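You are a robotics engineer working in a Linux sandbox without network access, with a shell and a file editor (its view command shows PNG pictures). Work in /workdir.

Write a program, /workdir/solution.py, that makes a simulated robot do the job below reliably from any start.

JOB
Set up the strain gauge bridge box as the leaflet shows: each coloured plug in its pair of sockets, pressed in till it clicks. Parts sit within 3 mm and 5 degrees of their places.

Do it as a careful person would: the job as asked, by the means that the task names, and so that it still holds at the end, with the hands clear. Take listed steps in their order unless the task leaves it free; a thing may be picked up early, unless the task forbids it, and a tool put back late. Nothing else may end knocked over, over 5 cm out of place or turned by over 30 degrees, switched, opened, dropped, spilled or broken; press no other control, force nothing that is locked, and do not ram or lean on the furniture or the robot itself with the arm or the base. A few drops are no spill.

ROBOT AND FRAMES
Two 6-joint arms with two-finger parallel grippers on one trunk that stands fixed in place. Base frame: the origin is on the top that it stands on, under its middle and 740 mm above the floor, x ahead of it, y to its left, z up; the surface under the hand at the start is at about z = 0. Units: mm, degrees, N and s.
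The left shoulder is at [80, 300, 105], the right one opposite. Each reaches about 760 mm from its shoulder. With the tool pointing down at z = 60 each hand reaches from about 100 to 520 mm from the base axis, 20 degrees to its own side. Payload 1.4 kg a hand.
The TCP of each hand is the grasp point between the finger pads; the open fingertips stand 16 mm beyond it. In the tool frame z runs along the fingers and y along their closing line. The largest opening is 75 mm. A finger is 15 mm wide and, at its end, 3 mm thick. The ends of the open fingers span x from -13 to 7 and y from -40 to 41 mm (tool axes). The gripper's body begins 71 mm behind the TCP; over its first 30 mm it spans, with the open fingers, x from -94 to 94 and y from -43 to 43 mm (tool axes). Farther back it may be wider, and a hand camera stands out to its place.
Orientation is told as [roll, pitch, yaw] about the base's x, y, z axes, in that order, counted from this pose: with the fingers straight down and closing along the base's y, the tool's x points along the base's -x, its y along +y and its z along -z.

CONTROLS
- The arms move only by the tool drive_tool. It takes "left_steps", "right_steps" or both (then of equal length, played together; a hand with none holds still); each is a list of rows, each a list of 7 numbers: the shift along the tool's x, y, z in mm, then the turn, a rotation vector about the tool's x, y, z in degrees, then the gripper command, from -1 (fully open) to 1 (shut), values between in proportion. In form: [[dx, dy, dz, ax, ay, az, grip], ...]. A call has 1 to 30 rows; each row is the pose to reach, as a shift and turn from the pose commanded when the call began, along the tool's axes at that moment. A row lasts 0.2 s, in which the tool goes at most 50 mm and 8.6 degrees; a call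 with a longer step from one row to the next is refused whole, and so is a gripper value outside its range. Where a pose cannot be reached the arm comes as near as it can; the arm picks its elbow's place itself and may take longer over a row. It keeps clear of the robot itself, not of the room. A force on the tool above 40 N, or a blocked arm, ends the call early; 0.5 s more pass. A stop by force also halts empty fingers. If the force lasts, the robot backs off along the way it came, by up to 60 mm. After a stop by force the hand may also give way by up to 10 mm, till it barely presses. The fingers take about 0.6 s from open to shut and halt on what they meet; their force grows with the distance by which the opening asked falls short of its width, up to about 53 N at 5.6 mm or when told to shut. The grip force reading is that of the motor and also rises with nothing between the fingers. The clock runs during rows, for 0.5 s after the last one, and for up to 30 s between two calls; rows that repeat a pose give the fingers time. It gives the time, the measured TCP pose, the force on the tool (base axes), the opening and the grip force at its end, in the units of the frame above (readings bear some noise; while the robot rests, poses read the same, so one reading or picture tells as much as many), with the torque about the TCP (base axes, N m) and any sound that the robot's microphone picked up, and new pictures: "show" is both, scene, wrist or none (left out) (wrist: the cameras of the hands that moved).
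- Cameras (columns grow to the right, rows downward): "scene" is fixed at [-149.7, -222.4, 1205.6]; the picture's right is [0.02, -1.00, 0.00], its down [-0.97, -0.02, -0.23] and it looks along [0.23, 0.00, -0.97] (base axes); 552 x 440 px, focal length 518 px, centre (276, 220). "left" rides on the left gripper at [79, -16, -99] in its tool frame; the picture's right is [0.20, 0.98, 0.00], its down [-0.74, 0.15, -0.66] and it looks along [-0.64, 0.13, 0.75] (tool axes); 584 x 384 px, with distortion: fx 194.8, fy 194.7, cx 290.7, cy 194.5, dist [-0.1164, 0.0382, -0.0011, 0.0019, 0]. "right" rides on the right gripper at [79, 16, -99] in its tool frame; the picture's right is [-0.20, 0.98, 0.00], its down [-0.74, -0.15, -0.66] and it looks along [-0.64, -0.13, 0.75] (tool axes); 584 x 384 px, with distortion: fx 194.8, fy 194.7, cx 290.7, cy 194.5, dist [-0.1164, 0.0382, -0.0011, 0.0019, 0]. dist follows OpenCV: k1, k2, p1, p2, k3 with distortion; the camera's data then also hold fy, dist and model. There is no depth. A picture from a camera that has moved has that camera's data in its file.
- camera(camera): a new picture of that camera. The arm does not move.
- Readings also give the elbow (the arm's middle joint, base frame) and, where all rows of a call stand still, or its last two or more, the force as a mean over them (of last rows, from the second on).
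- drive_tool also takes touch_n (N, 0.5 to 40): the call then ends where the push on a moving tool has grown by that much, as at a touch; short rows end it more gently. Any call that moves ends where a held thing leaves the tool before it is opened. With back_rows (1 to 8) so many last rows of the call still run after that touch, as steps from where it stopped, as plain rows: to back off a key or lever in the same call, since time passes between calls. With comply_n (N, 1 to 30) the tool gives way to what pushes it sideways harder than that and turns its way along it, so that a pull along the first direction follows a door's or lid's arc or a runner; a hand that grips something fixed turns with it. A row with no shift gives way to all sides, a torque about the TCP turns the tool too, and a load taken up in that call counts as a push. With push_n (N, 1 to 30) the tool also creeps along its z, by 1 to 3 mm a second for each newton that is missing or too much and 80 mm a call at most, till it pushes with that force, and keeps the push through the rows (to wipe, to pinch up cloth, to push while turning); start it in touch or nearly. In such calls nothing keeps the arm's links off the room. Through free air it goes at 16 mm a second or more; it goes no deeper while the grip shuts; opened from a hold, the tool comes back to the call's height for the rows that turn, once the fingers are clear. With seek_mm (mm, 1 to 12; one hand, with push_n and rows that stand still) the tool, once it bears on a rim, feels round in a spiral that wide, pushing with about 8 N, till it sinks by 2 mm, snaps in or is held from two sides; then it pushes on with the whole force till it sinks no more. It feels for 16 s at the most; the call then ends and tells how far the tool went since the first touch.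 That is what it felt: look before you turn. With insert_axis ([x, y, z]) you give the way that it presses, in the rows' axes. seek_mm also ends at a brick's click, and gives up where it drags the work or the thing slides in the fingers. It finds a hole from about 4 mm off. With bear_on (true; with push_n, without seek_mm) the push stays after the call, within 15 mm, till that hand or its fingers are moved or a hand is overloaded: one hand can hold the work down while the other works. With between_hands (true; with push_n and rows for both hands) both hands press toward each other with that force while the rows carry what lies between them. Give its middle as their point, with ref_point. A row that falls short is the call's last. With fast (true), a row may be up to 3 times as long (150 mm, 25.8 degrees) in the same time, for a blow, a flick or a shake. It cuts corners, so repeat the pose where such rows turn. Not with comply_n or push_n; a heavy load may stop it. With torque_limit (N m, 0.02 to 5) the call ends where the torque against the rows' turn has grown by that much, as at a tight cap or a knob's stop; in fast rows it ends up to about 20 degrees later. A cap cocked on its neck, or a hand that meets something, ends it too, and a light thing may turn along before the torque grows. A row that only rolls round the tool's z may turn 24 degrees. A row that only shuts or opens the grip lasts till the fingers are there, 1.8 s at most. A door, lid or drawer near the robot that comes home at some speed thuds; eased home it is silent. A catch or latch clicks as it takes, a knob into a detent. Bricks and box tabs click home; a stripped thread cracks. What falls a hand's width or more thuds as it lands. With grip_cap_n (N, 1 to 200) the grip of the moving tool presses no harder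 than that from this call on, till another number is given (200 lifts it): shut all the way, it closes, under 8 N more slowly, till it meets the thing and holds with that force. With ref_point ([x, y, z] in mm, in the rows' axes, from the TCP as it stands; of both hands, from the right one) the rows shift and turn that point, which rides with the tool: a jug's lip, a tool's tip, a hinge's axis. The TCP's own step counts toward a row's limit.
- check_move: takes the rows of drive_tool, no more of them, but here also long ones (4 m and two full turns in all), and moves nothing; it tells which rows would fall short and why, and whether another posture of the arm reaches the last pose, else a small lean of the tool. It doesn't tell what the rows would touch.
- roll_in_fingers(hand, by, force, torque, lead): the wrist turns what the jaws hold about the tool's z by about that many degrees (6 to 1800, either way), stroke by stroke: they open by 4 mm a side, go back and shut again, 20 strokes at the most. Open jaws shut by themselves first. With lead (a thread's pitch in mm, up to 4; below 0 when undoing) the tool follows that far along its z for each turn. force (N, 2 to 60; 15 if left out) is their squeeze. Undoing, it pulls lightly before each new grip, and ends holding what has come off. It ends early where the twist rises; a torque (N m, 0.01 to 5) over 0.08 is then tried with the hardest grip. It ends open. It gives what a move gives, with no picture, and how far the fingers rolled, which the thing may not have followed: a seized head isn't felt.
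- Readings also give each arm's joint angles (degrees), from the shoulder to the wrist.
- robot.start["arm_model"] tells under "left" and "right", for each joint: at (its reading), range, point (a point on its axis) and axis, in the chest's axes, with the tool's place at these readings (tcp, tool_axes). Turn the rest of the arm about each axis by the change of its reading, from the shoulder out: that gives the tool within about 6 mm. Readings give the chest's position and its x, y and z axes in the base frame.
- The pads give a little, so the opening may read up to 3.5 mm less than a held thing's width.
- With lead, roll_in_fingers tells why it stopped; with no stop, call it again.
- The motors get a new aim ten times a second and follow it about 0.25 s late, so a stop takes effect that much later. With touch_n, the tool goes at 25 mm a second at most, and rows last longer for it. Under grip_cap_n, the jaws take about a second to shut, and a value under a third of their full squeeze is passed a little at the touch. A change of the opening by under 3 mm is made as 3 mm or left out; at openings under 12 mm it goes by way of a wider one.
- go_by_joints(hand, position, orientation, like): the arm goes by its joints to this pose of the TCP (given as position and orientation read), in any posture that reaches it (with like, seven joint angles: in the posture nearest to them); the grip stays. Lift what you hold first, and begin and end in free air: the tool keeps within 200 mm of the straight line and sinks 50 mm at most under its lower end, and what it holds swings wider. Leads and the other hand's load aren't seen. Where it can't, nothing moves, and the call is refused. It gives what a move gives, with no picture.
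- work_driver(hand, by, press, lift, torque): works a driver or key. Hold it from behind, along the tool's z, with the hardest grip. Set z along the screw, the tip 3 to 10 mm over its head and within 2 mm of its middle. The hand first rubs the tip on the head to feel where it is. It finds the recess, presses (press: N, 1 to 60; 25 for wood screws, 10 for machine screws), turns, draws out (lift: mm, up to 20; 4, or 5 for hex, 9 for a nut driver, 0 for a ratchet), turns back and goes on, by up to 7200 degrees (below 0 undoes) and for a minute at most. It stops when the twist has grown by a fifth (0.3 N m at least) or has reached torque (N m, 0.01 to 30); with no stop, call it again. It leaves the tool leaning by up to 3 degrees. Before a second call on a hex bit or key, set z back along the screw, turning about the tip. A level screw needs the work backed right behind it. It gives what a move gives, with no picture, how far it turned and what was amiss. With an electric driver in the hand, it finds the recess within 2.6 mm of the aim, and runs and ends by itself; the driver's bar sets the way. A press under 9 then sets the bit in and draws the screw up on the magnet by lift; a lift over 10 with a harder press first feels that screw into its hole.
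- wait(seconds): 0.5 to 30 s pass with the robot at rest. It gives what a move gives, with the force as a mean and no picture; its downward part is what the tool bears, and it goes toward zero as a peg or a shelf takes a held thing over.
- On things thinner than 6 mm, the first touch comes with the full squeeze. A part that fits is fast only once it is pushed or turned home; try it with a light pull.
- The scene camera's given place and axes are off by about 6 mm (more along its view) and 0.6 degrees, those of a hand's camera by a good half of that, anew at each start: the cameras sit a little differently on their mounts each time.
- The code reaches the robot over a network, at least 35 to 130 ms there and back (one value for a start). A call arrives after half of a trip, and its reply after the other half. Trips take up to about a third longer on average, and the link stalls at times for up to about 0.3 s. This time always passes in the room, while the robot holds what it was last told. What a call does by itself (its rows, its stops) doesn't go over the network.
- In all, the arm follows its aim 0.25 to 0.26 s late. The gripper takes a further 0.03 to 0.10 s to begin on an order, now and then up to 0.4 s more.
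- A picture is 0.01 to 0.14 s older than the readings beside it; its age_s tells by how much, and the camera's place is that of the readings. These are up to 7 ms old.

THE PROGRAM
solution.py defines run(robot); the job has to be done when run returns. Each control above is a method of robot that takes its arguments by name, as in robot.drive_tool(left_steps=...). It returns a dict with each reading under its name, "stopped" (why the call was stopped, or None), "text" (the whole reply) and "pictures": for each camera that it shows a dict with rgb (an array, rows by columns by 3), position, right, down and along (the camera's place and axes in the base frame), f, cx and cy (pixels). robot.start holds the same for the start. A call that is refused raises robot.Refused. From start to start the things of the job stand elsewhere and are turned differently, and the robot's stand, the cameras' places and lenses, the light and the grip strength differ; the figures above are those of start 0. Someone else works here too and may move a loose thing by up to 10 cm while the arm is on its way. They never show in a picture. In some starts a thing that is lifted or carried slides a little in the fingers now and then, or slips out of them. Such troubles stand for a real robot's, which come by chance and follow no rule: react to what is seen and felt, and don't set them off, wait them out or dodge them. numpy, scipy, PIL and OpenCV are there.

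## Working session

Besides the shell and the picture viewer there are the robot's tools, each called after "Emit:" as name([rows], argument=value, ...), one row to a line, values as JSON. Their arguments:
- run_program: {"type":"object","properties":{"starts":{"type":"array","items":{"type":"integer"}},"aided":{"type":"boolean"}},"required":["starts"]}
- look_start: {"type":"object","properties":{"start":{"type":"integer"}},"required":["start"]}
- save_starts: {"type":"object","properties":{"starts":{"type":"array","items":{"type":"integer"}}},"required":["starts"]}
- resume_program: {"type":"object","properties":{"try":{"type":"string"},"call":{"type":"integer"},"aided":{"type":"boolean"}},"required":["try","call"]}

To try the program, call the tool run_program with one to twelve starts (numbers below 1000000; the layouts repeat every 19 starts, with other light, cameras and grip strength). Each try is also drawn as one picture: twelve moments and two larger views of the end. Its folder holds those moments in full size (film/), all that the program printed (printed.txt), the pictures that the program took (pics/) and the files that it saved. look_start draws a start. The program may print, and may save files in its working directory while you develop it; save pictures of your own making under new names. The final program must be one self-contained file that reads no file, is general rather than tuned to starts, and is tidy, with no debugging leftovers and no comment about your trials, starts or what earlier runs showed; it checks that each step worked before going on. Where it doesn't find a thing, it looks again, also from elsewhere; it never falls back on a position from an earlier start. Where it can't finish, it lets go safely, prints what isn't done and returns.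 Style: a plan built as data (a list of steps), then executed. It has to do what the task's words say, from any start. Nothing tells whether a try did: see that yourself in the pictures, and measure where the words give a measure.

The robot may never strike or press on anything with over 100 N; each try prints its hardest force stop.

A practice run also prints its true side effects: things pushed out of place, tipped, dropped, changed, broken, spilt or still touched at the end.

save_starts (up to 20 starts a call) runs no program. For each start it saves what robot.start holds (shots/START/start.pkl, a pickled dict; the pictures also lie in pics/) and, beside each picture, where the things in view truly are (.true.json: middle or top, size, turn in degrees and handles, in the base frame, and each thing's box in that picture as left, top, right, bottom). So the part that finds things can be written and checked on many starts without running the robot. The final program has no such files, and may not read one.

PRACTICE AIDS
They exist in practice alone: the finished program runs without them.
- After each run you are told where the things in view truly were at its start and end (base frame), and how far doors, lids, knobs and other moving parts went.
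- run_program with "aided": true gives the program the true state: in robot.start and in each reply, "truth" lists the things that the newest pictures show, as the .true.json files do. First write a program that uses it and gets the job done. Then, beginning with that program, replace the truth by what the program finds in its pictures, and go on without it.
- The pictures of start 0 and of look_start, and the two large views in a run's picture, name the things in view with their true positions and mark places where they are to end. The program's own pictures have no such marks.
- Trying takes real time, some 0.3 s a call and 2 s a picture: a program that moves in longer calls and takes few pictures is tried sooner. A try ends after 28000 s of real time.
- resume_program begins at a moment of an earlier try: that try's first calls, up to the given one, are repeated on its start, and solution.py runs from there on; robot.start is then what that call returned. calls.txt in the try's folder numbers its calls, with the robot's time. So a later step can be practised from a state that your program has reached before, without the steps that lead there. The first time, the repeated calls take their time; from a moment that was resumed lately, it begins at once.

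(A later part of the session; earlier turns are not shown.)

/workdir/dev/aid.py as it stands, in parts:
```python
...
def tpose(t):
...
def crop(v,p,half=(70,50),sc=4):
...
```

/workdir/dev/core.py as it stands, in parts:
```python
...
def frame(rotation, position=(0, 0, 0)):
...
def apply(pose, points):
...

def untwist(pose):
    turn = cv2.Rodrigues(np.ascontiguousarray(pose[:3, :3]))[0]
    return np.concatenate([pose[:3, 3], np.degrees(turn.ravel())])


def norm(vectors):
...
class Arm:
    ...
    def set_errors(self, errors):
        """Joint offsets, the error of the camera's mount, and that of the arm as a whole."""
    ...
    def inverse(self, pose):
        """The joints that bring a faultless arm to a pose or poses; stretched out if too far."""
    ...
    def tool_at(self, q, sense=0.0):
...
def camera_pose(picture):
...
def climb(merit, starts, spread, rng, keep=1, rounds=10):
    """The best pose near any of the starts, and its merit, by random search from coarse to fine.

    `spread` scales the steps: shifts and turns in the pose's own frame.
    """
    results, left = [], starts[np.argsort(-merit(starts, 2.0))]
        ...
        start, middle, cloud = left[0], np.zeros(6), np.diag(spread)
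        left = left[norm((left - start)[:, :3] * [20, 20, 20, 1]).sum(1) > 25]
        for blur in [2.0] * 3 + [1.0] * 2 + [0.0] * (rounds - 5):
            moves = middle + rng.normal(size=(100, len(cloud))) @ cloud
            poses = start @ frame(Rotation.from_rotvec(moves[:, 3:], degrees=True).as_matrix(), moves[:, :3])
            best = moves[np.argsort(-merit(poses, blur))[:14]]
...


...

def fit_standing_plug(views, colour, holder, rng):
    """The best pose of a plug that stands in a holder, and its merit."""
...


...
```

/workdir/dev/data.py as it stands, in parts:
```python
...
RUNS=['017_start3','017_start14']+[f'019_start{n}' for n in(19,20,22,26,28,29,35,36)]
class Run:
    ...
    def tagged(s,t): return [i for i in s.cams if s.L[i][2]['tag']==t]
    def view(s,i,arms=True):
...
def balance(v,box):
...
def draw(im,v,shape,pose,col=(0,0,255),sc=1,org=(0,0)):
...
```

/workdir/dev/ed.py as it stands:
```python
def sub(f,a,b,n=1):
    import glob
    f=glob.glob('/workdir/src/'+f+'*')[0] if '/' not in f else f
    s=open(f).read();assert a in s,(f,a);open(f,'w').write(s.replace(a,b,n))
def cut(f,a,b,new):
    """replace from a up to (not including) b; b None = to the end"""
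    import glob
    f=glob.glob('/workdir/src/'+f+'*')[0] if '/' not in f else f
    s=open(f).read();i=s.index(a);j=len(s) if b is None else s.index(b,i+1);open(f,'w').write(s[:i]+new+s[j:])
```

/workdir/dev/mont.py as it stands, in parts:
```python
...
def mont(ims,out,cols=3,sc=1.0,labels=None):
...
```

View /workdir/v/m.png

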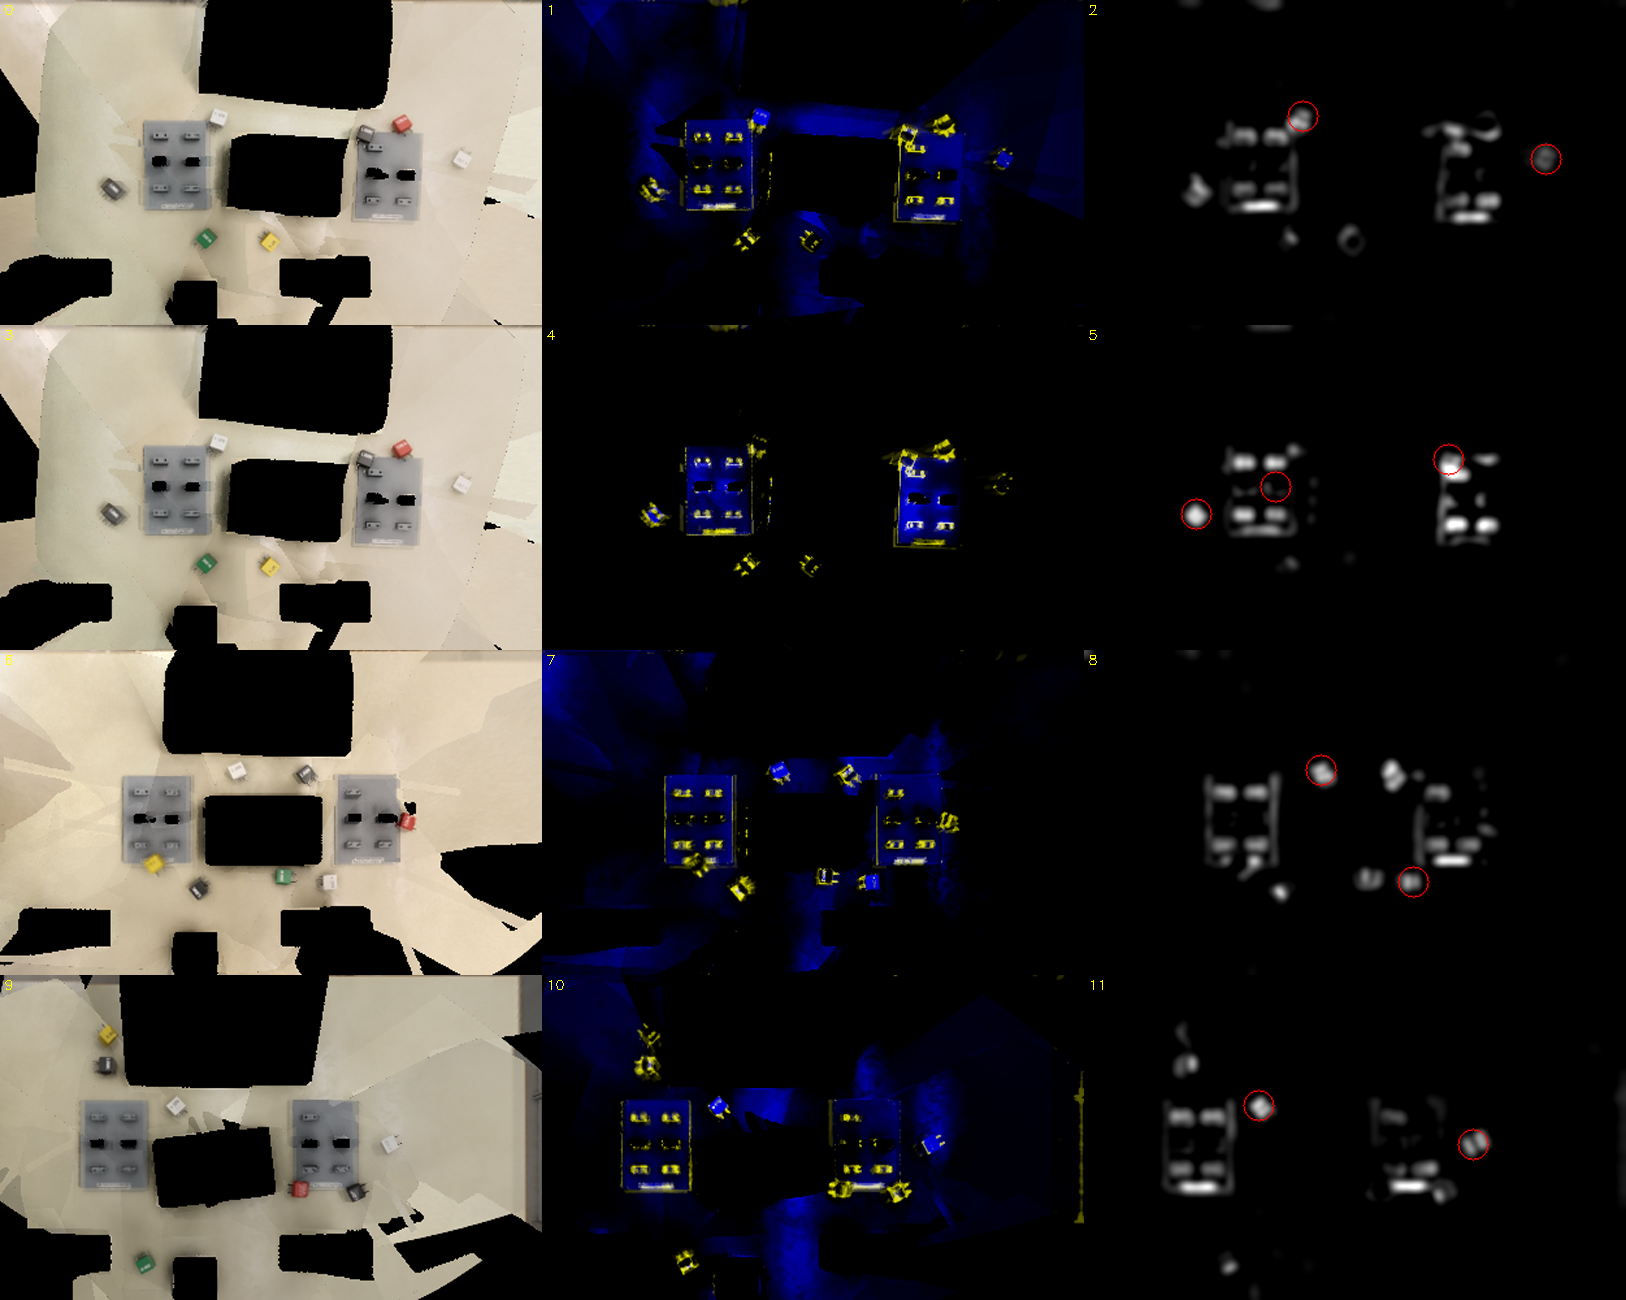

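```bash
cd /workdir && cat > /tmp/e.py <<'E'
from ed import *
sub('a_','''def untwist''','''def twists(vectors):
    return frame(Rotation.from_rotvec(vectors[:, 3:], degrees=True).as_matrix(), vectors[:, :3])


def apart(poses, pose, lever=20):
    """How far poses are from a pose, turns being counted at the end of a lever."""
    return np.linalg.norm((poses - pose)[..., :3, :] * [0.7 * lever, 0.7 * lever, 0.7 * lever, 1], axis=(-2, -1))


def untwist''')
sub('f_','''frame(Rotation.from_rotvec(moves[:, 3:], degrees=True).as_matrix(), moves[:, :3])''','twists(moves)')
sub('f_','''left[norm((left - start)[:, :3] * [20, 20, 20, 1]).sum(1) > 25]''','left[apart(left, start) > 2 * norm(spread[:3])]')
sub('g_','def fit_standing_plug','''def refit_plug(views, colour, pose, spread, rng):
    """The pose of a plug that may be off by about `spread`, or now and then by far more, and its merit."""
    def merit(poses, blur):
        off = inv(pose) @ poses
        moves = np.c_[off[:, :3, 3], Rotation.from_matrix(off[:, :3, :3]).as_rotvec(degrees=True)] / spread
        return PLUG_SHAPE.merit(views, colour, poses, blur) - 0.04 * np.log1p((moves ** 2).sum(1) / 6)

    starts = pose @ twists(rng.normal(size=(500, 6)) * spread * np.linspace(0, 3, 500)[:, None])
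    return climb(merit, starts, 0.7 * np.array(spread), rng, keep=3)


def fit_standing_plug''')
E
./py /tmp/e.py; cat >> dev/data.py <<'E'
def exact(r,i):
    """view with the pose taken from the picture's own camera data"""
    x=r.L[i][2];d=x['view'];a=r.A[d['side']];a.set_errors(d['errors'])
    if 'creep' not in d:
        q=a.inverse(camera_pose(x['pictures'][d['side']])@inv(a.given_mount));D=a.tool_at(q)@inv(a.tool_at(d['joints']))
        d['creep']=norm((D@d['tool']-d['tool'])[:3,3]);d['tool']=D@d['tool'];d['pose']=D@d['pose']
    return balance(r.view(i),x['note']['box'])
E
cat > /tmp/t5.py <<'E'
from data import *
rng=np.random.default_rng(0)
ims=[];lab=[];res={};cr=[]
for n in RUNS[int(sys.argv[1])::2]:
    r=Run(n)
    for i in r.tagged('held'):
        x=r.L[i][2];h=x['view']['held']
        if not h:continue
        v=exact(r,i);p=x['view']['tool']@inv(h[1]);ac=abs(h[1][:3,1]);cr.append(x['view']['creep'])
        f,m=refit_plug([v],h[0],p,np.r_[2.5-2*ac,.5+4*ac],rng);e=untwist(inv(p)@f)
        T=[tpose(t) for t in v.truth if t['name'].startswith(h[0])];T=[t for t in T if norm((t-p)[:3,3])<30]
        if not T:continue
        c=apply(T[0],[0,0,-7]);et=apply(inv(f),c)+7*UP;e0=apply(inv(p),c)+7*UP
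        res.setdefault(h[2],[]).append([m,*e,*et,*e0])
        if m<.5 or norm(et)>2.5 or norm(e[3:])>7 or norm(e0)>4:
            print(n[4:],i,h[0],h[2],'m %.2f'%m,e.round(1),'err',et.round(1),'was',e0.round(1))
            im,o=crop(v,p[:3,3],(36,40),3);draw(im,v,PLUG_SHAPE,f,(0,0,255),3,o);ims.append(im);lab.append(f'{n[9:]} {i}')
for k,a in res.items():print(k,len(a),np.mean(a,0),'\n     ',np.std(a,0))
print('creep',np.percentile(cr,[50,80,95,100]))
mont(ims[:24],f'v/m{sys.argv[1]}.png',8,1.0,lab)
E
./two /tmp/t5.py
```

```text
start14 96 black 34.0 m 0.48 [ 0.1  0.3  2.   1.2 -0.3 -0. ] err [-0.3 -0.5 -2. ] was [-0.2 -0.  -0. ]
start14 111 black 16.0 m 0.82 [ 2.1 -0.3 -2.5 -0.   2.1 -0. ] err [-2.7  0.3  3.4] was [-0.7  0.   1. ]
start14 114 black 16.0 m 1.00 [ 2.1 -0.2 -2.4 -0.1  2.1 -0.1] err [-2.5  1.3  3.8] was [-0.5  1.1  1.5]
start14 117 black 16.0 m 0.96 [ 1.6 -0.3 -2.  -0.2 -2.  -0.3] err [-2.3  2.1  2.6] was [-0.5  1.7  0.6]
start14 139 blue 16.0 m 0.92 [ 1.9 -0.2 -2.6 -0.1 -3.4 -1. ] err [-0.9 -0.   2.6] was [ 1.2 -0.2 -0. ]
start14 142 blue 16.0 m 0.88 [ 3.2 -0.2 -4.4 -0.5  0.3 -0. ] err [-3.1  0.1  4.5] was [ 0.1 -0.1  0.1]
start14 145 blue 16.0 m 0.96 [ 3.4 -0.2 -4.4 -0.2  1.2 -0.1] err [-2.1 -0.4  4.3] was [ 1.2 -0.6 -0.1]
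start14 170 yellow 34.0 m 0.66 [-0.2 -0.5 -0.6  9.9  0.3 -0.2] err [ 0.8 -0.9 -0.7] was [ 0.6 -0.1 -1.3]
start14 189 yellow 16.0 m 0.99 [ 3.2 -0.5 -4.4 -0.3 -1.8  0.5] err [-2.9  0.6  4.2] was [ 0.4  0.1 -0.3]
start14 192 yellow 16.0 m 0.98 [ 3.5 -0.4 -4.7 -0.2  1.4 -0.3] err [-2.5 -0.2  4.6] was [ 1.  -0.6 -0. ]
start14 195 yellow 16.0 m 1.00 [ 3.7 -0.4 -4.9 -0.   0.7 -0.4] err [-2.6 -0.5  4.9] was [ 1.1 -0.9  0.1]
start14 215 white 34.0 m 0.62 [-0.3 -1.8 -2.7  3.6  0.  -0.1] err [0.2 1.8 2.1] was [-0.   0.4 -0.5]
start14 236 white 34.0 m 0.59 [-1.  -2.  -2.6  2.2  0.2  0.1] err [1.  2.2 2. ] was [-0.   0.4 -0.6]
start14 254 white 16.0 m 0.33 [ 1.3 -0.4 -2.2 -0.2 -1.7  0. ] err [-1.9  0.2  1.1] was [-0.4 -0.2 -1.1]
start14 257 white 16.0 m 0.31 [ 1.   0.2  0.6 -0.1  6.2  0.1] err [ 1.4 -0.4 -1.1] was [ 1.6 -0.3 -0.6]
start14 260 white 16.0 m 0.33 [ 0.8  0.   1.6 -0.4  5.2 -0.2] err [ 1.4 -0.4 -2.5] was [ 1.3 -0.4 -0.9]
start14 281 black 16.0 m 0.94 [-2.7  0.1 -3.2  0.5  1.8 -0.4] err [ 3.  -1.2  2.3] was [ 0.2 -1.1 -0.9]
start14 284 black 16.0 m 1.02 [-2.8  0.3 -3.1  0.7  1.4 -0.3] err [ 3.9 -1.7  2.7] was [ 1.  -1.3 -0.5]
start14 287 black 16.0 m 0.99 [-2.5  0.5 -2.7  0.3  1.5 -0.5] err [ 2.9 -1.8  3.2] was [ 0.3 -1.3  0.3]
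start14 311 green 34.0 m 1.12 [ 0.1 -1.4 -2.8 -2.4  0.2 -0.3] err [-1.4  1.2  2. ] was [-1.4 -0.3 -0.8]
start14 331 green 16.0 m 0.78 [ 0.7  0.6 -1.5  1.1  2.   0.1] err [-2.9 -4.8  0.4] was [-2.5 -4.1 -1.1]
start14 334 green 16.0 m 0.84 [ 1.2  0.9 -1.8 -0.1  0.7  0.4] err [-2.5 -1.5 -0.1] was [-1.4 -0.6 -1.9]
start14 360 red 16.0 m 0.92 [ 2.3  0.1 -3.5  0.2 -1.9  0.3] err [-1.9  0.6  4.4] was [0.5 0.7 0.8]
start14 363 red 16.0 m 1.00 [ 3.6 -0.3 -4.6 -0.1  2.4 -0.2] err [-3.4  0.   5.4] was [ 0.1 -0.3  1. ]
start14 366 red 16.0 m 0.97 [ 3.9 -0.4 -5.3 -0.   2.6 -0.3] err [-2.6  0.4  5.9] was [1.2 0.  0.7]
start14 388 orange 16.0 m 1.02 [-3.2  0.2 -1.6  0.2  2.8 -0.5] err [ 2.6 -1.3  2. ] was [-0.9 -1.1  0.2]
start14 391 orange 16.0 m 0.88 [-3.2  0.5 -1.7  0.1  2.9 -0.2] err [ 3.5 -1.4  2.3] was [ 0.  -0.8  0.4]
start14 394 orange 16.0 m 0.91 [-3.2  0.5 -1.7  0.5  2.6 -0.8] err [ 3.9 -1.1  2.6] was [ 0.5 -0.6  0.7]
start14 416 black 34.0 m 0.55 [ 0.7 -1.5  4.3  3.8 -0.7  0.5] err [-1.4  1.3 -3.5] was [-0.6  0.4  0.8]
start14 435 black 16.0 m 0.65 [-1.4 -0.4  1.3 -0.3 -2.2 -0.1] err [ 2.9 -0.1  0.2] was [ 1.8 -0.5  1.7]
start14 438 black 16.0 m 0.80 [-3.1 -1.1 -0.3  0.3  2.4  0.6] err [2.7 1.8 3.2] was [-0.6  0.8  2.8]
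start14 441 black 16.0 m 0.93 [-3.3 -1.2 -0.4 -0.6  2.   0.8] err [3.  1.4 2.4] was [-0.5  0.2  1.8]
start14 485 red 16.0 m 0.73 [-2.1 -0.5  1.6 -0.1 -2.  -0.3] err [ 2.4 -0.  -0.8] was [ 0.6 -0.6  0.9]
start14 492 red 16.0 m 0.87 [-2.9 -0.8  1.3 -0.1 -1.4  0.2] err [ 1.3  2.4 -0.3] was [-1.5  1.6  1. ]
start14 517 white 34.0 m 0.51 [-0.  -0.9  2.   1.4  0.1  0.4] err [-0.1  0.7 -2.8] was [-0.2  0.1 -0.8]
start14 534 white 34.0 m 0.87 [-0.9  0.2  4.   0.4 -1.2  0.4] err [ 0.1 -0.1 -2.5] was [-0.6  0.1  1.5]
start14 553 white 16.0 m 0.50 [ 0.3 -0.2  2.6  0.1 -2.8  0.1] err [-1.6 -0.1  2.3] was [-1.1 -0.3  4.9]
start14 556 white 16.0 m 0.46 [ 1.4 -0.7  1.6 -0.  -0.6 -0.3] err [-1.5  0.   4.1] was [-0.1 -0.6  5.7]
start14 559 white 16.0 m 0.53 [ 0.3 -0.4  2.7 -0.1 -3.  -0. ] err [-0.6 -0.5  2.6] was [-0.1 -0.9  5.3]
start20 104 black 16.0 m 0.96 [ 2.5 -0.4 -3.3 -0.3 -2.5  0.1] err [-1.7  1.6  3.5] was [1.  1.2 0.2]
start20 107 black 16.0 m 0.95 [ 4.7 -1.2 -6.5  0.1  2.6 -0.5] err [-4.1  1.8  6.1] was [ 0.6  0.6 -0.2]
start20 110 black 16.0 m 0.96 [ 3.  -0.4 -4.5 -0.9 -2.6  0.8] err [-2.6  1.3  4. ] was [ 0.5  0.9 -0.7]
start20 137 blue 16.0 m 0.90 [ 3.1 -0.5 -1.6 -0.2  3.   0.6] err [-2.5  0.3  2.1] was [ 0.4 -0.2  0.6]
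start20 140 blue 16.0 m 0.98 [ 3.  -1.  -1.3 -0.9  1.7 -0.4] err [-3.9  1.6  1.7] was [-1.1  0.5  0.5]
start20 143 blue 16.0 m 0.93 [ 2.8 -0.8 -1.2 -0.4  1.9 -0.3] err [-3.4  1.4  2. ] was [-0.7  0.6  1. ]
start20 170 yellow 34.0 m 0.94 [-0.4 -1.4 -4.2  0.5 -0.6 -0.4] err [-1.1  1.5  3.3] was [-1.4  0.2 -0.8]
start20 191 yellow 16.0 m 0.95 [ 0.5 -0.7 -6.9 -0.6  0.5 -0.1] err [-2.   0.5  4.9] was [-1.4 -0.3 -2. ]
start20 194 yellow 16.0 m 0.95 [ 1.1 -0.9 -7.5 -0.3  2.2  0.1] err [-3.9  1.   5.3] was [-2.9  0.  -2.1]
start20 238 white 34.0 m 0.75 [-1.4 -0.4 18.7 26.6 -0.2  1.3] err [  1.4 -11.2 -16.3] was [ 0.3  0.  -0. ]
start20 257 white 16.0 m 0.44 [ 1.6 -0.8 -3.1  0.2  2.2  0.3] err [-2.1  0.3  4. ] was [-0.7 -0.5  1. ]
start20 260 white 16.0 m 0.28 [ 1.4 -1.  -3.  -0.2  2.5  0.2] err [-2.2  0.5  3.3] was [-0.9 -0.5  0.4]
start20 285 black 34.0 m 1.00 [-0.9 -2.9  7.7  8.8 -1.  -0.5] err [ 0.6  0.6 -8.3] was [-0.   0.  -0.3]
start20 305 black 16.0 m 0.86 [-3.4 -0.8  0.8 -0.   0.3 -0.4] err [3.8 0.1 1.9] was [ 0.4 -0.7  2.7]
start20 309 black 16.0 m 0.83 [-4.3 -0.6  0.5  0.2  3.1  0. ] err [ 3.1 -0.   1.7] was [-1.6 -0.6  2.1]
start20 312 black 16.0 m 0.97 [-4.3 -0.5 -2.  -0.4  1.3 -0. ] err [4.1 0.3 0.8] was [-0.3 -0.2 -1.2]
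start20 385 green 16.0 m 0.84 [1.4 0.6 0.9 0.4 1.1 0.6] err [-2.4 -1.4  0. ] was [-1.2 -0.8  0.9]
start20 389 green 16.0 m 0.87 [ 3.2  0.6 -0.1  0.8 -1.   0.1] err [-5.6  0.9  2.6] was [-2.2  1.6  2.4]
start20 392 green 16.0 m 0.79 [ 2.6  0.5 -0.4  0.2  4.7 -0.2] err [-4.6  0.5  1.1] was [-2.5  1.1  1.1]
start20 439 red 16.0 m 0.90 [ 3.4 -0.7 -1.4 -0.3  2.  -0.2] err [-3.2 -0.5  1. ] was [-0.1 -1.2 -0.3]
start20 442 red 16.0 m 0.94 [ 2.2 -0.5 -2.8  0.2  1.5 -0. ] err [-2.1  1.1  0.9] was [-0.1  0.6 -1.9]
start20 445 red 16.0 m 0.93 [ 3.4 -0.7 -3.6 -0.7  2.5 -0.5] err [-3.   1.   1.2] was [ 0.2  0.2 -2.3]
start20 496 orange 16.0 m 1.13 [-1.3  0.5 -3.9  0.2  1.5 -0.3] err [1.4 0.9 4.1] was [-0.   1.4  0.2]
start20 500 orange 16.0 m 0.94 [-2.   0.8 -4.8 -0.1 -0.3 -0.3] err [ 2.6 -0.7  3.9] was [ 0.6  0.1 -0.8]
start20 503 orange 16.0 m 0.93 [-2.2  0.6 -4.9  0.3 -1.7  0.1] err [2.3 0.  3.6] was [ 0.1  0.6 -1.2]
start20 526 black 34.0 m 0.93 [ 0.4 -3.  -1.5 -3.4  0.2  0.1] err [-0.7  3.5  3.2] was [-0.3  0.3  1.5]
start20 546 black 16.0 m 0.73 [ 1.5  0.4  2.  -0.   1.2 -0.1] err [-3.1 -1.6 -0.2] was [-1.8 -1.2  1.8]
start20 549 black 16.0 m 0.71 [ 2.7  0.6  1.3 -0.  -0.5 -0.3] err [-4.  -2.   0.7] was [-1.3 -1.4  2. ]
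start20 552 black 16.0 m 0.81 [2.9 0.5 1.  0.1 2.3 0.1] err [-3.8 -1.7  0.9] was [-1.1 -1.2  2.1]
start26 94 black 16.0 m 0.96 [-3.  -0.2 -2.9  0.1 -1.5 -0.4] err [ 2.1 -0.2  2.7] was [-0.7 -0.4 -0.2]
start26 97 black 16.0 m 0.96 [-3.4 -0.2 -3.3  0.2 -1.7 -0.2] err [ 3.3 -0.2  3. ] was [ 0.  -0.3 -0.3]
start26 100 black 16.0 m 0.95 [-3.4 -0.1 -3.3 -0.  -1.5 -0.2] err [ 2.9 -0.1  2.9] was [-0.4 -0.2 -0.4]
start26 124 blue 16.0 m 1.00 [ 1.8  0.2 -2.9 -0.1  1.3 -0.2] err [-1.6  0.9  2.9] was [ 0.2  1.1 -0. ]
start26 127 blue 16.0 m 0.97 [ 2.3  0.2 -3.5 -0.2  1.  -0.2] err [-2.2 -0.1  3.5] was [0.1 0.1 0. ]
start26 130 blue 16.0 m 0.97 [ 2.8 -0.  -4.  -0.3  0.5 -0.3] err [-1.9 -0.3  4.3] was [ 0.9 -0.3  0.3]
start26 152 yellow 34.0 m 1.02 [-0.1 -1.9 -1.4 -1.3  0.3 -0.2] err [-0.1  2.1  2.2] was [-0.1  0.1  0.7]
start26 170 yellow 16.0 m 1.04 [ 2.4 -0.1 -3.  -0.1 -0.7 -0. ] err [-2.6 -0.8  3.3] was [-0.2 -0.9  0.3]
start26 173 yellow 16.0 m 1.00 [ 2.9 -0.2 -3.5 -0.1  1.3 -0.2] err [-1.5  0.6  3.9] was [1.3 0.4 0.4]
start26 176 yellow 16.0 m 0.98 [ 2.8 -0.2 -3.5 -0.   1.3  0.1] err [-0.8  0.   4. ] was [ 1.9 -0.2  0.6]
start26 208 white 34.0 m 0.64 [-0.1 -3.2 -1.   2.2 -0.3  0.3] err [-1.   2.9  1. ] was [-1.1 -0.1  0.2]
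start26 227 white 34.0 m 0.76 [-0.5 -1.8 -1.9  2.9  0.1 -0.1] err [0.1 2.1 2. ] was [-0.4  0.5  0.3]
start26 246 white 16.0 m 0.45 [ 1.2  0.1 -3.1  0.   1.6 -0.1] err [-1.  -0.3  3.3] was [ 0.1 -0.1  0.2]
start26 249 white 16.0 m 0.32 [ 1.6 -0.  -3.5 -0.1  1.3  0.1] err [-2.1  0.1  4.1] was [-0.5  0.1  0.7]
start26 288 black 16.0 m 0.77 [-3.2 -0.7 -1.1 -0.  -1.6  0.3] err [3.7 1.2 1.6] was [0.7 0.5 0.6]
start26 292 black 16.0 m 0.91 [-3.3 -0.1 -1.1 -0.  -0.9  0.1] err [2.3 1.4 2.2] was [-1.   1.3  1.2]
start26 354 green 16.0 m 1.02 [-2.8 -0.1 -2.4 -0.1 -2.1 -0. ] err [ 2.  -1.3  3.2] was [-0.7 -1.4  0.9]
start26 357 green 16.0 m 0.95 [-2.2 -0.1 -1.1  0.1 -2.3 -0.3] err [2.3 0.  1.8] was [ 0.3 -0.1  0.8]
start26 360 green 16.0 m 0.91 [-2.7 -0.1 -2.2  0.2 -2.7  0.2] err [ 2.5 -0.3  2.9] was [ 0.  -0.4  0.8]
start26 394 red 16.0 m 1.00 [ 2.8 -0.2 -3.8  0.4  1.3 -0.5] err [-2.   1.   3.9] was [0.7 0.9 0.1]
start26 397 red 16.0 m 0.95 [ 3.  -0.1 -4.4  0.1  0.7 -0.3] err [-1.8  0.2  4.6] was [1.1 0.1 0.2]
start26 400 red 16.0 m 0.98 [ 2.7 -0.1 -3.7 -0.1  0.2 -0.4] err [-2.1  0.5  3. ] was [ 0.6  0.4 -0.6]
start26 428 orange 16.0 m 1.01 [-2.6 -0.1 -3.4  0.9  1.6 -0.4] err [2.3 0.1 3.7] was [-0.4  0.1  0.3]
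start26 431 orange 16.0 m 1.01 [-3.2 -0.  -4.   0.5  2.  -0.4] err [3.3 0.2 3.9] was [-0.   0.1 -0.3]
start26 434 orange 16.0 m 1.01 [-2.2 -0.3 -2.2  0.6  2.2 -0.2] err [3.  0.5 2.3] was [0.6 0.3 0. ]
start26 458 black 34.0 m 0.73 [ 0.2 -2.8  2.7  0.2  0.  -0.2] err [ 0.1  3.3 -3. ] was [ 0.3  0.5 -0.2]
start26 474 black 16.0 m 0.85 [-4.6 -0.5 -2.7  0.6 -1.8 -0. ] err [4.2 1.5 1.8] was [-0.3  1.1 -0.8]
start26 477 black 16.0 m 0.83 [-4.7 -0.2 -2.9 -0.2 -1.2  0.4] err [ 3.  -0.3  3.1] was [-1.6 -0.4  0.3]
start26 480 black 16.0 m 0.93 [-4.1  0.1 -2.3 -0.4 -1.6  0.1] err [2.8 0.  2.2] was [-1.2  0.1 -0. ]
start26 535 red 34.0 m 0.98 [ 0.  -2.6 -1.8 -1.7  0.   0.2] err [-1.4  2.5  1.8] was [-1.4 -0.3  0. ]
start26 581 red 16.0 m 1.00 [ 0.7  0.1 -4.  -0.   0.4 -0. ] err [-2.1 -0.6  4.3] was [-1.4 -0.6  0.3]
start26 584 red 16.0 m 0.98 [ 1.4 -0.  -4.8  0.3  1.4  0. ] err [-1.8  0.5  3.8] was [-0.5  0.5 -1. ]
start26 587 red 16.0 m 1.00 [ 1.1 -0.  -4.6 -0.3  1.9  0.1] err [-1.8  0.4  4.3] was [-0.8  0.3 -0.2]
start26 646 white 16.0 m 0.65 [ 0.9  0.  -3.1  0.4  1.8 -0.2] err [-1.1 -0.5  2.6] was [-0.3 -0.4 -0.5]
start26 649 white 16.0 m 0.50 [ 1.7 -0.2 -4.1  0.3  1.3 -0.4] err [-0.5  0.1  3.4] was [ 1.1 -0.1 -0.7]
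start26 652 white 16.0 m 0.39 [ 1.2  0.  -3.4  0.1 -0.  -0.4] err [0.3 0.  2.7] was [ 1.4  0.1 -0.7]
start29 90 black 16.0 m 0.98 [ 3.8 -0.1 -2.8  0.4 -2.3  0.1] err [-2.6  0.3  3.5] was [1.4 0.2 0.6]
start29 93 black 16.0 m 0.95 [ 5.1  0.4 -4.1  0.3  0.7  0.4] err [-3.  -1.   4.2] was [ 2.1 -0.6  0.1]
start29 96 black 16.0 m 0.97 [ 4.5 -0.  -3.4  0.2  0.7  0.1] err [-3.4 -1.2  3.9] was [ 1.  -1.2  0.5]
start29 132 black 16.0 m 0.94 [ 4.9  0.2 -3.9  0.3  0.8  0.3] err [-3.8  0.   4.6] was [1.  0.3 0.8]
start29 135 black 16.0 m 0.94 [ 4.7  0.1 -3.7 -0.2  0.2  0.6] err [-3.9  0.7  4.9] was [0.8 0.8 1.2]
start29 179 blue 16.0 m 0.89 [ 3.5 -0.1 -4.  -0.  -1.  -0.4] err [-2.4 -0.3  2.3] was [ 1.2 -0.5 -1.8]
start29 183 blue 16.0 m 0.94 [ 3.9 -0.  -4.  -0.2  1.6  0. ] err [-0.9  0.3  3. ] was [ 2.9  0.3 -0.9]
start29 186 blue 16.0 m 0.98 [ 3.5 -0.  -4.  -0.3 -2.9  0. ] err [-1.3  0.8  3.4] was [ 2.4  0.8 -0.6]
start29 218 yellow 34.0 m 0.83 [-0.8 12.4  1.1  6.8  0.8  3.4] err [  0.2 -13.    0.4] was [0.  0.3 0.1]
start29 256 yellow 34.0 m 0.71 [ -0.3 -21.8 -30.9 -33.7   0.6  -2.8] err [-0.9  5.5 38.8] was [-0.2  0.4 -0.5]
start29 275 yellow 16.0 m 0.86 [ -1.3  -0.4 -16.4  -0.6   5.8   2.2] err [ 1.2 -0.5 16.7] was [ 0.8 -0.7  0.2]
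start29 279 yellow 16.0 m 0.85 [ -1.1  -0.4 -15.4  -0.9   5.5   2.3] err [ 0.8  1.2 16. ] was [0.5 0.9 0.4]
start29 282 yellow 16.0 m 0.81 [ -0.1  -0.4 -13.   -0.6   6.2   3.6] err [-0.2  0.6 13.4] was [0.4 0.4 0.4]
start29 327 yellow 16.0 m 0.86 [ -2.6  -0.3 -16.6   0.4   3.8   2.3] err [ 3.   0.1 17.7] was [ 1.  -0.2  0.9]
start29 330 yellow 16.0 m 0.83 [ -1.8   0.1 -15.   -0.5   5.8   0.9] err [ 2.1 -0.1 15.7] was [1.1 0.1 0.5]
start29 376 yellow 16.0 m 0.81 [ -2.9   0.1 -16.1  -0.1   6.    2. ] err [ 2.1 -0.1 17.2] was [0.3 0.1 0.8]
start29 379 yellow 16.0 m 0.80 [ -3.5   0.1 -18.    0.1   2.1   0.9] err [ 3.9  0.6 18.8] was [0.7 0.7 0.7]
start29 419 yellow 16.0 m 0.81 [ -2.7  -0.  -16.1   1.2   5.8   2.8] err [ 2.1  0.4 17.5] was [0.5 0.3 1.1]
start29 422 yellow 16.0 m 0.83 [  0.2   0.1 -12.3   1.2   6.1   3.2] err [ 0.3 -0.4 13.3] was [ 1.2 -0.4  0.9]
start29 469 yellow 16.0 m 0.79 [ -1.8   0.8 -14.7   0.6   5.9   0.9] err [ 1.2 -0.3 16.8] was [0.4 0.5 1.9]
start29 472 yellow 16.0 m 0.78 [ -0.1   1.  -12.5   1.7   6.1   1.5] err [-0.2 -0.5 13.7] was [0.5 0.3 1.2]
start36 97 black 34.0 m 0.79 [-1.  -9.2  6.  -4.3  0.1  0.3] err [ 2.5 10.1 -5.3] was [ 1.5 -0.1 -0.1]
start36 115 black 16.0 m 0.88 [-4.1 -0.5 -3.5 -0.7 -1.7  0.1] err [ 3.9 -0.6  2.9] was [-0.1 -1.1 -0.5]
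start36 118 black 16.0 m 0.92 [-3.6 -0.5 -3.1 -0.4  3.1  0.6] err [4.  0.9 2.9] was [ 0.2  0.4 -0.4]
start36 121 black 16.0 m 0.95 [-3.8 -0.2 -3.4 -0.4 -1.7  0.1] err [ 3.2 -2.7  0.5] was [-0.4 -2.9 -2.9]
start36 191 blue 16.0 m 0.96 [ 5.1 -0.4 -5.1  1.5  0.5 -1.1] err [-4.2 -0.   5.4] was [ 0.8 -0.2  0.4]
start36 194 blue 16.0 m 0.98 [ 5.5 -0.2 -6.   0.1 -0.1 -0.1] err [-3.9  0.4  6.2] was [1.7 0.2 0.2]
start36 197 blue 16.0 m 1.00 [ 5.7 -0.4 -6.2 -0.   1.1 -0.1] err [-3.9 -0.5  7. ] was [ 1.8 -0.8  1. ]
start36 224 yellow 34.0 m 0.86 [-0.7 -3.   1.3  8.4  0.1  1. ] err [ 1.2  2.2 -1.9] was [ 0.4  0.6 -0.2]
34.0 28 [ 0.81 -0.21 -1.77 -0.04  1.12 -0.05  0.13  0.    0.73  0.54 -0.13  0.21  0.05] 
      [0.17 0.52 5.03 7.35 8.95 0.44 0.92 0.92 4.17 8.36 0.76 0.34 0.72]
16.0 118 [ 0.86  0.38 -0.13 -3.71  0.03  0.96  0.13 -0.33  0.07  4.02  0.09 -0.06  0.32] 
      [0.18 2.84 0.45 4.21 0.44 2.33 0.75 2.64 1.02 4.22 1.05 0.87 1.31]
creep [0.46 0.66 1.08 4.01]
start3 87 black 34.0 m 0.73 [ 0.5 -2.  -3.4 -1.9  0.2  0.1] err [-0.6  1.8  3.4] was [-0.1 -0.3 -0. ]
start3 108 black 16.0 m 0.73 [-2.  -0.3 -1.6 -0.1 -1.2  0.4] err [2.8 1.  1.7] was [0.9 0.7 0.2]
start3 111 black 16.0 m 0.88 [-1.7 -0.1 -1.4 -0.5 -1.2  0.2] err [2.7 0.7 1.1] was [ 1.1  0.6 -0.2]
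start3 140 blue 16.0 m 0.98 [ 2.9 -1.  -3.4 -0.6  1.5 -0.1] err [-3.4  0.8  3.9] was [-0.5 -0.2  0.5]
start3 143 blue 16.0 m 0.98 [ 3.7 -1.  -4.5 -0.7  0.5 -0.1] err [-3.2  0.7  4.9] was [ 0.5 -0.3  0.4]
start3 146 blue 16.0 m 1.01 [ 3.4 -0.9 -4.1 -0.5  0.6  0. ] err [-3.6  0.6  4.3] was [-0.3 -0.4  0.2]
start3 168 yellow 34.0 m 0.89 [ 0.4  6.1  1.5 27.4  1.2  0.4] err [ 0.2 -9.7  2.2] was [ 0.5 -0.4 -0.3]
start3 186 yellow 16.0 m 1.01 [ 2.6 -1.4 -3.6  0.2 -2.5 -0.1] err [-3.2  2.8  4.1] was [-0.4  1.4  0.3]
start3 190 yellow 16.0 m 0.99 [ 3.8 -0.9 -5.5 -0.5  2.6  0.2] err [-3.7  1.1  5.5] was [0.1 0.2 0.2]
start3 193 yellow 16.0 m 0.97 [ 2.6 -0.7 -3.2 -0.6  1.7 -0. ] err [-1.8  0.9  2.3] was [ 0.6  0.2 -0.9]
start19 85 black 16.0 m 0.90 [-2.5  0.1 -3.7  0.3  1.7 -0.4] err [1.5 0.6 3.3] was [-1.1  0.7 -0.5]
start19 88 black 16.0 m 0.92 [-3.3  0.5 -4.2 -0.4 -2.2 -0.5] err [ 2.1 -0.6  4.1] was [-1.1 -0.2 -0.1]
start19 91 black 16.0 m 0.96 [-2.8  0.3 -3.2  0.1 -2.1 -0.5] err [ 1.5 -0.2  2.6] was [-1.2  0.  -0.5]
start19 118 blue 16.0 m 0.92 [ 3.6  0.1 -2.2 -0.3 -3.2 -0.2] err [-3.5 -0.7  3.1] was [ 0.3 -0.5  0.8]
start19 121 blue 16.0 m 0.90 [ 5.2 -0.3 -4.   0.2  2.3 -0.3] err [-3.3  0.2  5.1] was [ 1.8 -0.1  1.2]
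start19 124 blue 16.0 m 0.89 [ 5.3 -0.4 -4.2  0.1  2.6 -0.6] err [-4.  -0.1  4.9] was [ 1.2 -0.5  1. ]
start19 212 yellow 34.0 m 1.05 [-0.6 -2.5 -3.  -3.2  0.1  0.1] err [0.7 2.9 3.6] was [0.1 0.2 0.4]
start19 232 yellow 16.0 m 0.99 [-0.  -0.6 -5.  -0.4  1.5 -0.7] err [-2.7 -0.9  3.4] was [-2.9 -1.5 -1.6]
start19 235 yellow 16.0 m 0.98 [ 0.2 -0.4 -5.6 -0.2  1.9 -0.5] err [-2.9 -0.5  4. ] was [-2.7 -0.9 -1.6]
start19 270 white 34.0 m 0.84 [-2.4 10.   9.9 10.6  0.6  0.6] err [  2.2 -14.   -7.3] was [-0.2 -1.1  0.3]
start19 292 white 16.0 m 0.39 [ 1.2 -0.3 -2.7 -0.3  3.3 -0.1] err [-2.5 -0.5  1.4] was [-1.6 -0.8 -1.1]
start19 295 white 16.0 m 0.27 [ 1.1 -0.2 -2.6  0.1  3.5  0.1] err [-1.9 -0.6  1.5] was [-1.1 -0.8 -1. ]
start19 334 black 34.0 m 0.51 [-1.8 -1.4  6.4  0.8 -0.  -0.4] err [ 2.3  1.2 -5.2] was [ 0.5 -0.   1.2]
start19 352 black 16.0 m 0.86 [ 2.9 -0.7 -2.4 -0.1  1.3 -0.4] err [-3.5  0.9  3.8] was [-0.7  0.2  1.4]
start19 355 black 16.0 m 0.86 [ 2.7 -0.4 -2.6 -0.2  1.6  0.2] err [-2.1  0.1  3.8] was [ 0.4 -0.4  1.2]
start19 358 black 16.0 m 0.92 [ 2.6 -0.4 -2.5 -0.1  1.5  0.1] err [-3.3  0.2  4.2] was [-0.8 -0.2  1.8]
start19 401 green 16.0 m 0.96 [ 3.3 -0.4 -3.1 -0.3  0.3  0.1] err [-3.1  0.3  2.6] was [ 0.2 -0.2 -0.5]
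start19 404 green 16.0 m 0.79 [ 3.1 -0.4 -2.9  0.  -0.2 -0.3] err [-2.9 -0.4  2.6] was [ 0.3 -0.8 -0.3]
start19 407 green 16.0 m 0.85 [ 3.  -0.4 -3.4  0.1  0.8 -0.3] err [-2.7  0.4  2.8] was [ 0.3  0.1 -0.5]
start19 427 red 16.0 m 0.95 [ 3.2  0.1 -2.3  0.1 -3.8 -0.3] err [-2.9 -0.6  2.5] was [ 0.6 -0.5  0.1]
start19 430 red 16.0 m 0.85 [ 4.4 -0.  -3.   0.1  1.3 -0.2] err [-3.7 -0.5  3.4] was [ 0.6 -0.5  0.5]
start19 433 red 16.0 m 0.92 [ 4.5 -0.1 -3.4  0.   1.5 -0.3] err [-4.1  0.1  2.9] was [ 0.3  0.  -0.3]
start19 468 orange 16.0 m 1.04 [-1.7  0.  -4.1  0.5  1.3 -0.1] err [1.1 0.1 4.2] was [-0.7  0.2  0.1]
start19 471 orange 16.0 m 0.99 [-1.5  0.1 -3.5  0.4  1.3 -0.4] err [ 0.6 -0.4  3. ] was [-0.9 -0.3 -0.6]
start19 518 black 34.0 m 0.62 [-0.3 -4.8  8.   1.4 -0.7 -0. ] err [-0.1  4.1 -7. ] was [-0.2 -0.3  1. ]
start19 544 black 34.0 m 0.74 [-0.6 -4.2 -4.9  7.1  0.1  0.3] err [-1.7  3.7  3.4] was [-2.4 -0.1 -1. ]
start19 565 black 16.0 m 0.63 [ 0.6 -0.4 -6.9 -0.1 -0.5 -0.6] err [-1.1  0.1  4.6] was [-0.5 -0.2 -2.4]
start19 569 black 16.0 m 0.90 [-0.4 -0.2 -5.2 -0.4 -2.  -0.5] err [-0.4 -0.3  2.7] was [-0.7 -0.5 -2.4]
start19 572 black 16.0 m 0.92 [-0.5  0.1 -5.1 -0.2 -2.  -0.2] err [-1.1 -0.5  2.3] was [-1.4 -0.4 -2.8]
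start19 613 red 34.0 m 0.97 [-0.1  1.  -4.7 -7.3 -0.3  0.1] err [-0.8  0.1  2.2] was [-0.9  0.5 -2.4]
start19 694 red 16.0 m 0.94 [ 1.6 -0.5 -5.2 -0.4 -0.5  0.1] err [-1.7  0.7  4.3] was [-0.1  0.1 -0.8]
start19 698 red 16.0 m 0.96 [ 1.4 -0.3 -4.9 -0.3  1.1 -0.3] err [-2.6 -0.6  2.5] was [-1.3 -0.9 -2.3]
start19 701 red 16.0 m 0.90 [ 1.4 -0.4 -5.  -0.3  1.6 -0.6] err [-2.9 -0.7  3.1] was [-1.6 -1.1 -1.8]
start19 724 white 34.0 m 0.72 [-0.5 -2.  -2.7  3.1 -0.4 -0.1] err [2.8 2.  1.8] was [ 2.3  0.3 -0.8]
start19 781 white 16.0 m 0.35 [-1.  -0.2 -2.5 -0.2 -0.1 -0. ] err [ 0.2 -0.7  2. ] was [-0.7 -0.9 -0.5]
start19 785 white 16.0 m 0.48 [-1.3  0.1 -2.1 -0.1  1.6  0. ] err [-2.1 -0.3  1.9] was [-3.5 -0.3 -0.2]
start19 788 white 16.0 m 0.26 [-0.9 -0.2 -1.6 -0.4  0.5 -0.2] err [-3.6 -0.8  1. ] was [-4.6 -1.  -0.5]
start22 98 black 34.0 m 0.85 [-0.1 -2.4 -1.8 -2.1 -0.  -0.2] err [-1.   2.8  1.3] was [-1.1  0.2 -0.6]
start22 117 black 16.0 m 1.03 [-0.   0.1 -1.3 -0.  -2.2  0.1] err [2.4 1.1 1.3] was [2.6 1.2 0. ]
start22 120 black 16.0 m 0.93 [-1.6 -0.2 -2.8 -0.3 -1.6  0.8] err [3.8 1.1 1.5] was [ 2.3  0.9 -1.2]
start22 123 black 16.0 m 0.96 [-1.2  0.  -2.6 -0.6 -2.1  0.2] err [2.5 1.5 1.8] was [ 1.4  1.5 -0.6]
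start22 162 blue 16.0 m 1.02 [ 2.  -0.4 -4.3 -0.5  1.1 -0.2] err [-2.5  1.3  4.4] was [-0.5  0.9  0.2]
start22 165 blue 16.0 m 1.00 [ 2.4 -0.5 -4.9 -0.3  0.4 -0.6] err [-2.9 -0.   4.4] was [-0.5 -0.5 -0.5]
start22 168 blue 16.0 m 1.02 [ 2.6 -0.5 -5.1 -0.6  0.8 -0.4] err [-2.2  0.6  4.8] was [ 0.4  0.1 -0.3]
start22 193 yellow 34.0 m 0.81 [ 0.2 -1.7  3.6  1.  -0.1  0.1] err [-0.4  1.1 -2.7] was [-0.2 -0.4  0.9]
start22 211 yellow 16.0 m 0.97 [ 3.7 -0.8 -4.6 -0.1 -2.7  0.5] err [-5.2 -0.3  5.1] was [-1.4 -1.1  0.2]
start22 218 yellow 16.0 m 0.98 [ 4.3 -0.4 -5.4 -0.5  1.7  0.3] err [-1.5  0.4  4.4] was [ 2.7  0.  -0.9]
start28 96 black 34.0 m 0.77 [ -0.4   2.4  -3.1 -30.3   1.4   0.5] err [-1.1  0.1  2.6] was [-1.6  0.3  0.1]
start28 111 black 16.0 m 0.71 [ 1.5 -0.1 -2.4  0.  -2.4  0.4] err [-1.9 -0.3  3.4] was [-0.2 -0.5  0.9]
start28 114 black 16.0 m 0.92 [ 1.3  0.  -2.1  0.  -1.2  0.1] err [-2.9 -1.4  3.5] was [-1.5 -1.3  1.4]
start28 117 black 16.0 m 0.95 [ 1.6 -0.1 -2.3 -0.1  2.2 -0.2] err [-3.2 -1.   3.8] was [-1.8 -1.1  1.6]
start28 144 blue 16.0 m 0.95 [ 3.2  0.1 -3.3 -0.1  0.3 -0.1] err [-2.7 -0.6  2.8] was [ 0.4 -0.5 -0.5]
start28 148 blue 16.0 m 0.97 [ 3.4 -0.  -3.2 -0.2  2.1 -0.1] err [-2.8 -0.4  2.6] was [ 0.5 -0.5 -0.5]
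start28 151 blue 16.0 m 0.97 [ 3.6 -0.1 -3.4 -0.1  1.9 -0.1] err [-2.8  0.2  2.6] was [ 0.7  0.1 -0.6]
start28 174 yellow 34.0 m 1.00 [-0.3 -1.7 -2.3 -5.1  0.2  0.1] err [0.3 2.  4. ] was [-0.  -0.   1.5]
start28 190 yellow 16.0 m 0.99 [ 1.6 -0.6 -3.6 -0.   1.8 -0.4] err [-3.2 -0.2  3.9] was [-1.6 -0.8  0.4]
start28 193 yellow 16.0 m 1.07 [ 0.3 -0.1 -1.4 -0.4 -0.9 -0.3] err [-2.   0.3  3.1] was [-1.6  0.2  1.7]
start28 196 yellow 16.0 m 1.03 [ 1.2 -0.4 -3.4 -0.2  0.4 -0.4] err [-3.5 -0.2  4.7] was [-2.3 -0.6  1.4]
start35 89 black 16.0 m 0.90 [ 3.7  0.3 -4.1  0.6  0.4  0.5] err [-3.8 -1.4  3.3] was [-0.2 -1.1 -0.7]
start35 92 black 16.0 m 0.89 [ 4.3  0.2 -4.6  0.4  3.   0. ] err [-4.1 -1.5  4. ] was [ 0.  -1.3 -0.4]
start35 95 black 16.0 m 0.91 [ 4.1  0.3 -4.4  0.2  2.7  0.7] err [-3.4 -2.1  3.6] was [ 0.6 -1.7 -0.6]
start35 150 yellow 46.0 m 0.90 [ 5.5 -1.1 -0.4  1.3 -0.   0.5] err [-5.2 -0.1 -0.4] was [ 0.3 -1.  -0.8]
start35 180 yellow 34.0 m 0.95 [ 0.3 -2.9 -3.5  2.   0.  -0.1] err [-0.1  2.8  3.6] was [ 0.2 -0.   0.2]
start35 196 yellow 16.0 m 0.92 [ 2.4 -0.2 -3.   0.   2.  -0.3] err [-2.8  0.7  3.1] was [-0.5  0.5  0.2]
start35 199 yellow 16.0 m 1.01 [ 1.6  0.1 -2.9  0.2 -0.7 -0.3] err [-2.2  0.1  3.1] was [-0.5  0.2  0.1]
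start35 202 yellow 16.0 m 1.03 [ 1.6  0.1 -2.6  0.  -1.2 -0.1] err [-2.4  0.5  2.8] was [-0.6  0.5  0.1]
start35 246 white 16.0 m 0.70 [ 2.1  0.4 -2.3 -0.5  2.6 -0.4] err [-1.9 -1.5  1.9] was [-0.  -1.  -0.3]
start35 249 white 16.0 m 0.49 [ 2.  -0.5 -2.2  0.2  1.   0.1] err [-2.2 -0.5  2.1] was [-0.3 -1.  -0.1]
start35 252 white 16.0 m 0.49 [ 1.1 -0.3 -1.3 -0.1  1.2  0.2] err [-1.4 -0.8  1.7] was [-0.4 -1.2  0.4]
start35 279 black 34.0 m 0.62 [ 0.9 -4.6 -4.3  0.8 -1.2 -0.1] err [0.3 4.  4. ] was [ 1.2 -0.5 -0.3]
start35 295 black 16.0 m 0.66 [-1.8  0.2 -4.6 -0.3  3.8  0. ] err [2.2 0.3 4.6] was [ 0.2  0.5 -0.1]
start35 298 black 16.0 m 0.89 [-3.5 -0.  -6.8 -0.1 -2.8  0.2] err [5.3 0.6 4.8] was [ 1.9  0.6 -1.8]
start35 301 black 16.0 m 0.90 [-3.1  0.  -6.1 -0.4 -2.6  0.4] err [4.1 1.3 4.9] was [ 1.1  1.3 -1.1]
start35 331 green 34.0 m 0.77 [ 0.2 -1.3  4.   0.4  0.  -0.1] err [-2.1  1.3 -3.3] was [-1.9  0.1  0.7]
start35 349 green 16.0 m 0.95 [ 1.3 -0.  -1.2 -0.3 -0.5 -0.1] err [-3.2  0.6  2.8] was [-1.9  0.6  1.5]
start35 352 green 16.0 m 0.98 [ 1.6  0.  -1.  -0.1  3.2  0. ] err [-1.3  0.4  2.4] was [0.1 0.4 1.5]
start35 355 green 16.0 m 0.91 [ 1.7 -0.  -0.8 -0.1  2.9 -0.1] err [-2.   0.3  2. ] was [-0.6  0.3  1.3]
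start35 394 red 16.0 m 1.01 [-2.6 -0.2 -3.9 -0.3  3.7  0.2] err [2.4 0.  5.2] was [-0.4 -0.1  1.1]
start35 397 red 16.0 m 0.99 [-2.4  0.  -3.7 -0.2  1.   0.2] err [3.6 1.3 4.9] was [1.1 1.3 1.1]
start35 400 red 16.0 m 1.01 [-2.9 -0.1 -3.9 -0.2 -2.4  0.5] err [4.4 0.8 3.8] was [1.7 0.7 0.1]
start35 445 orange 16.0 m 0.99 [ 3.9  0.2 -3.3  1.1 -3.8  0.6] err [-4.7 -1.9  3.6] was [-0.5 -1.6 -0.1]
start35 448 orange 16.0 m 0.95 [ 3.8  0.2 -3.2  0.6 -4.1  0.3] err [-4.2 -2.   4.4] was [-0.2 -1.8  0.9]
start35 451 orange 16.0 m 0.93 [ 3.8  0.1 -3.1  0.4 -3.9  0.3] err [-4.1 -1.9  4.1] was [-0.2 -1.8  0.7]
start35 506 black 16.0 m 0.93 [ 2.9 -0.3 -4.   0.7 -0.3  0.5] err [-3.6  0.4  4.2] was [-0.7  0.1  0.2]
start35 510 black 16.0 m 0.94 [ 1.7  0.1 -1.9  0.  -0.8 -0.3] err [-1.5  0.1  2.5] was [0.3 0.2 0.6]
start35 540 red 16.0 m 1.00 [ 1.6  0.2 -2.2 -0.  -3.  -0.2] err [-1.8 -1.1  2.7] was [ 0.  -0.9  0.4]
start35 544 red 16.0 m 1.02 [ 1.8  0.2 -2.3 -0.  -1.5 -0.1] err [-1.2  0.5  3.8] was [0.7 0.7 1.4]
start35 547 red 16.0 m 1.01 [ 1.7  0.2 -2.1 -0.2 -1.6 -0.2] err [-1.7  0.6  2.5] was [0.1 0.8 0.4]
start35 595 white 16.0 m 0.74 [ 1.4 -0.6 -1.2  0.4 -1.8 -0.5] err [-0.8  1.7  2.2] was [0.8 1.1 1. ]
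34.0 23 [ 0.83 -0.08 -0.63 -0.16  0.11  0.02  0.08 -0.11  0.36  0.37 -0.19 -0.1  -0.01] 
      [0.16 0.76 3.25 3.98 9.3  0.53 0.23 1.29 4.07 3.32 1.14 0.38 0.84]
16.0 93 [ 0.89  1.2  -0.16 -3.15 -0.07  0.07 -0.07 -1.4  -0.01  3.09 -0.2  -0.18 -0.04] 
      [0.17 2.22 0.34 1.42 0.33 2.01 0.32 2.35 0.86 1.2  1.25 0.76 0.97]
46.0 2 [ 1.    2.3  -1.03 -0.35  0.7   0.05 -0.4  -2.16  0.18  0.08  0.14 -0.79 -0.27] 
      [0.1  3.17 0.03 0.04 0.64 0.1  0.94 2.99 0.26 0.44 0.18 0.22 0.48]
creep [0.4  0.6  0.87 1.05]
```

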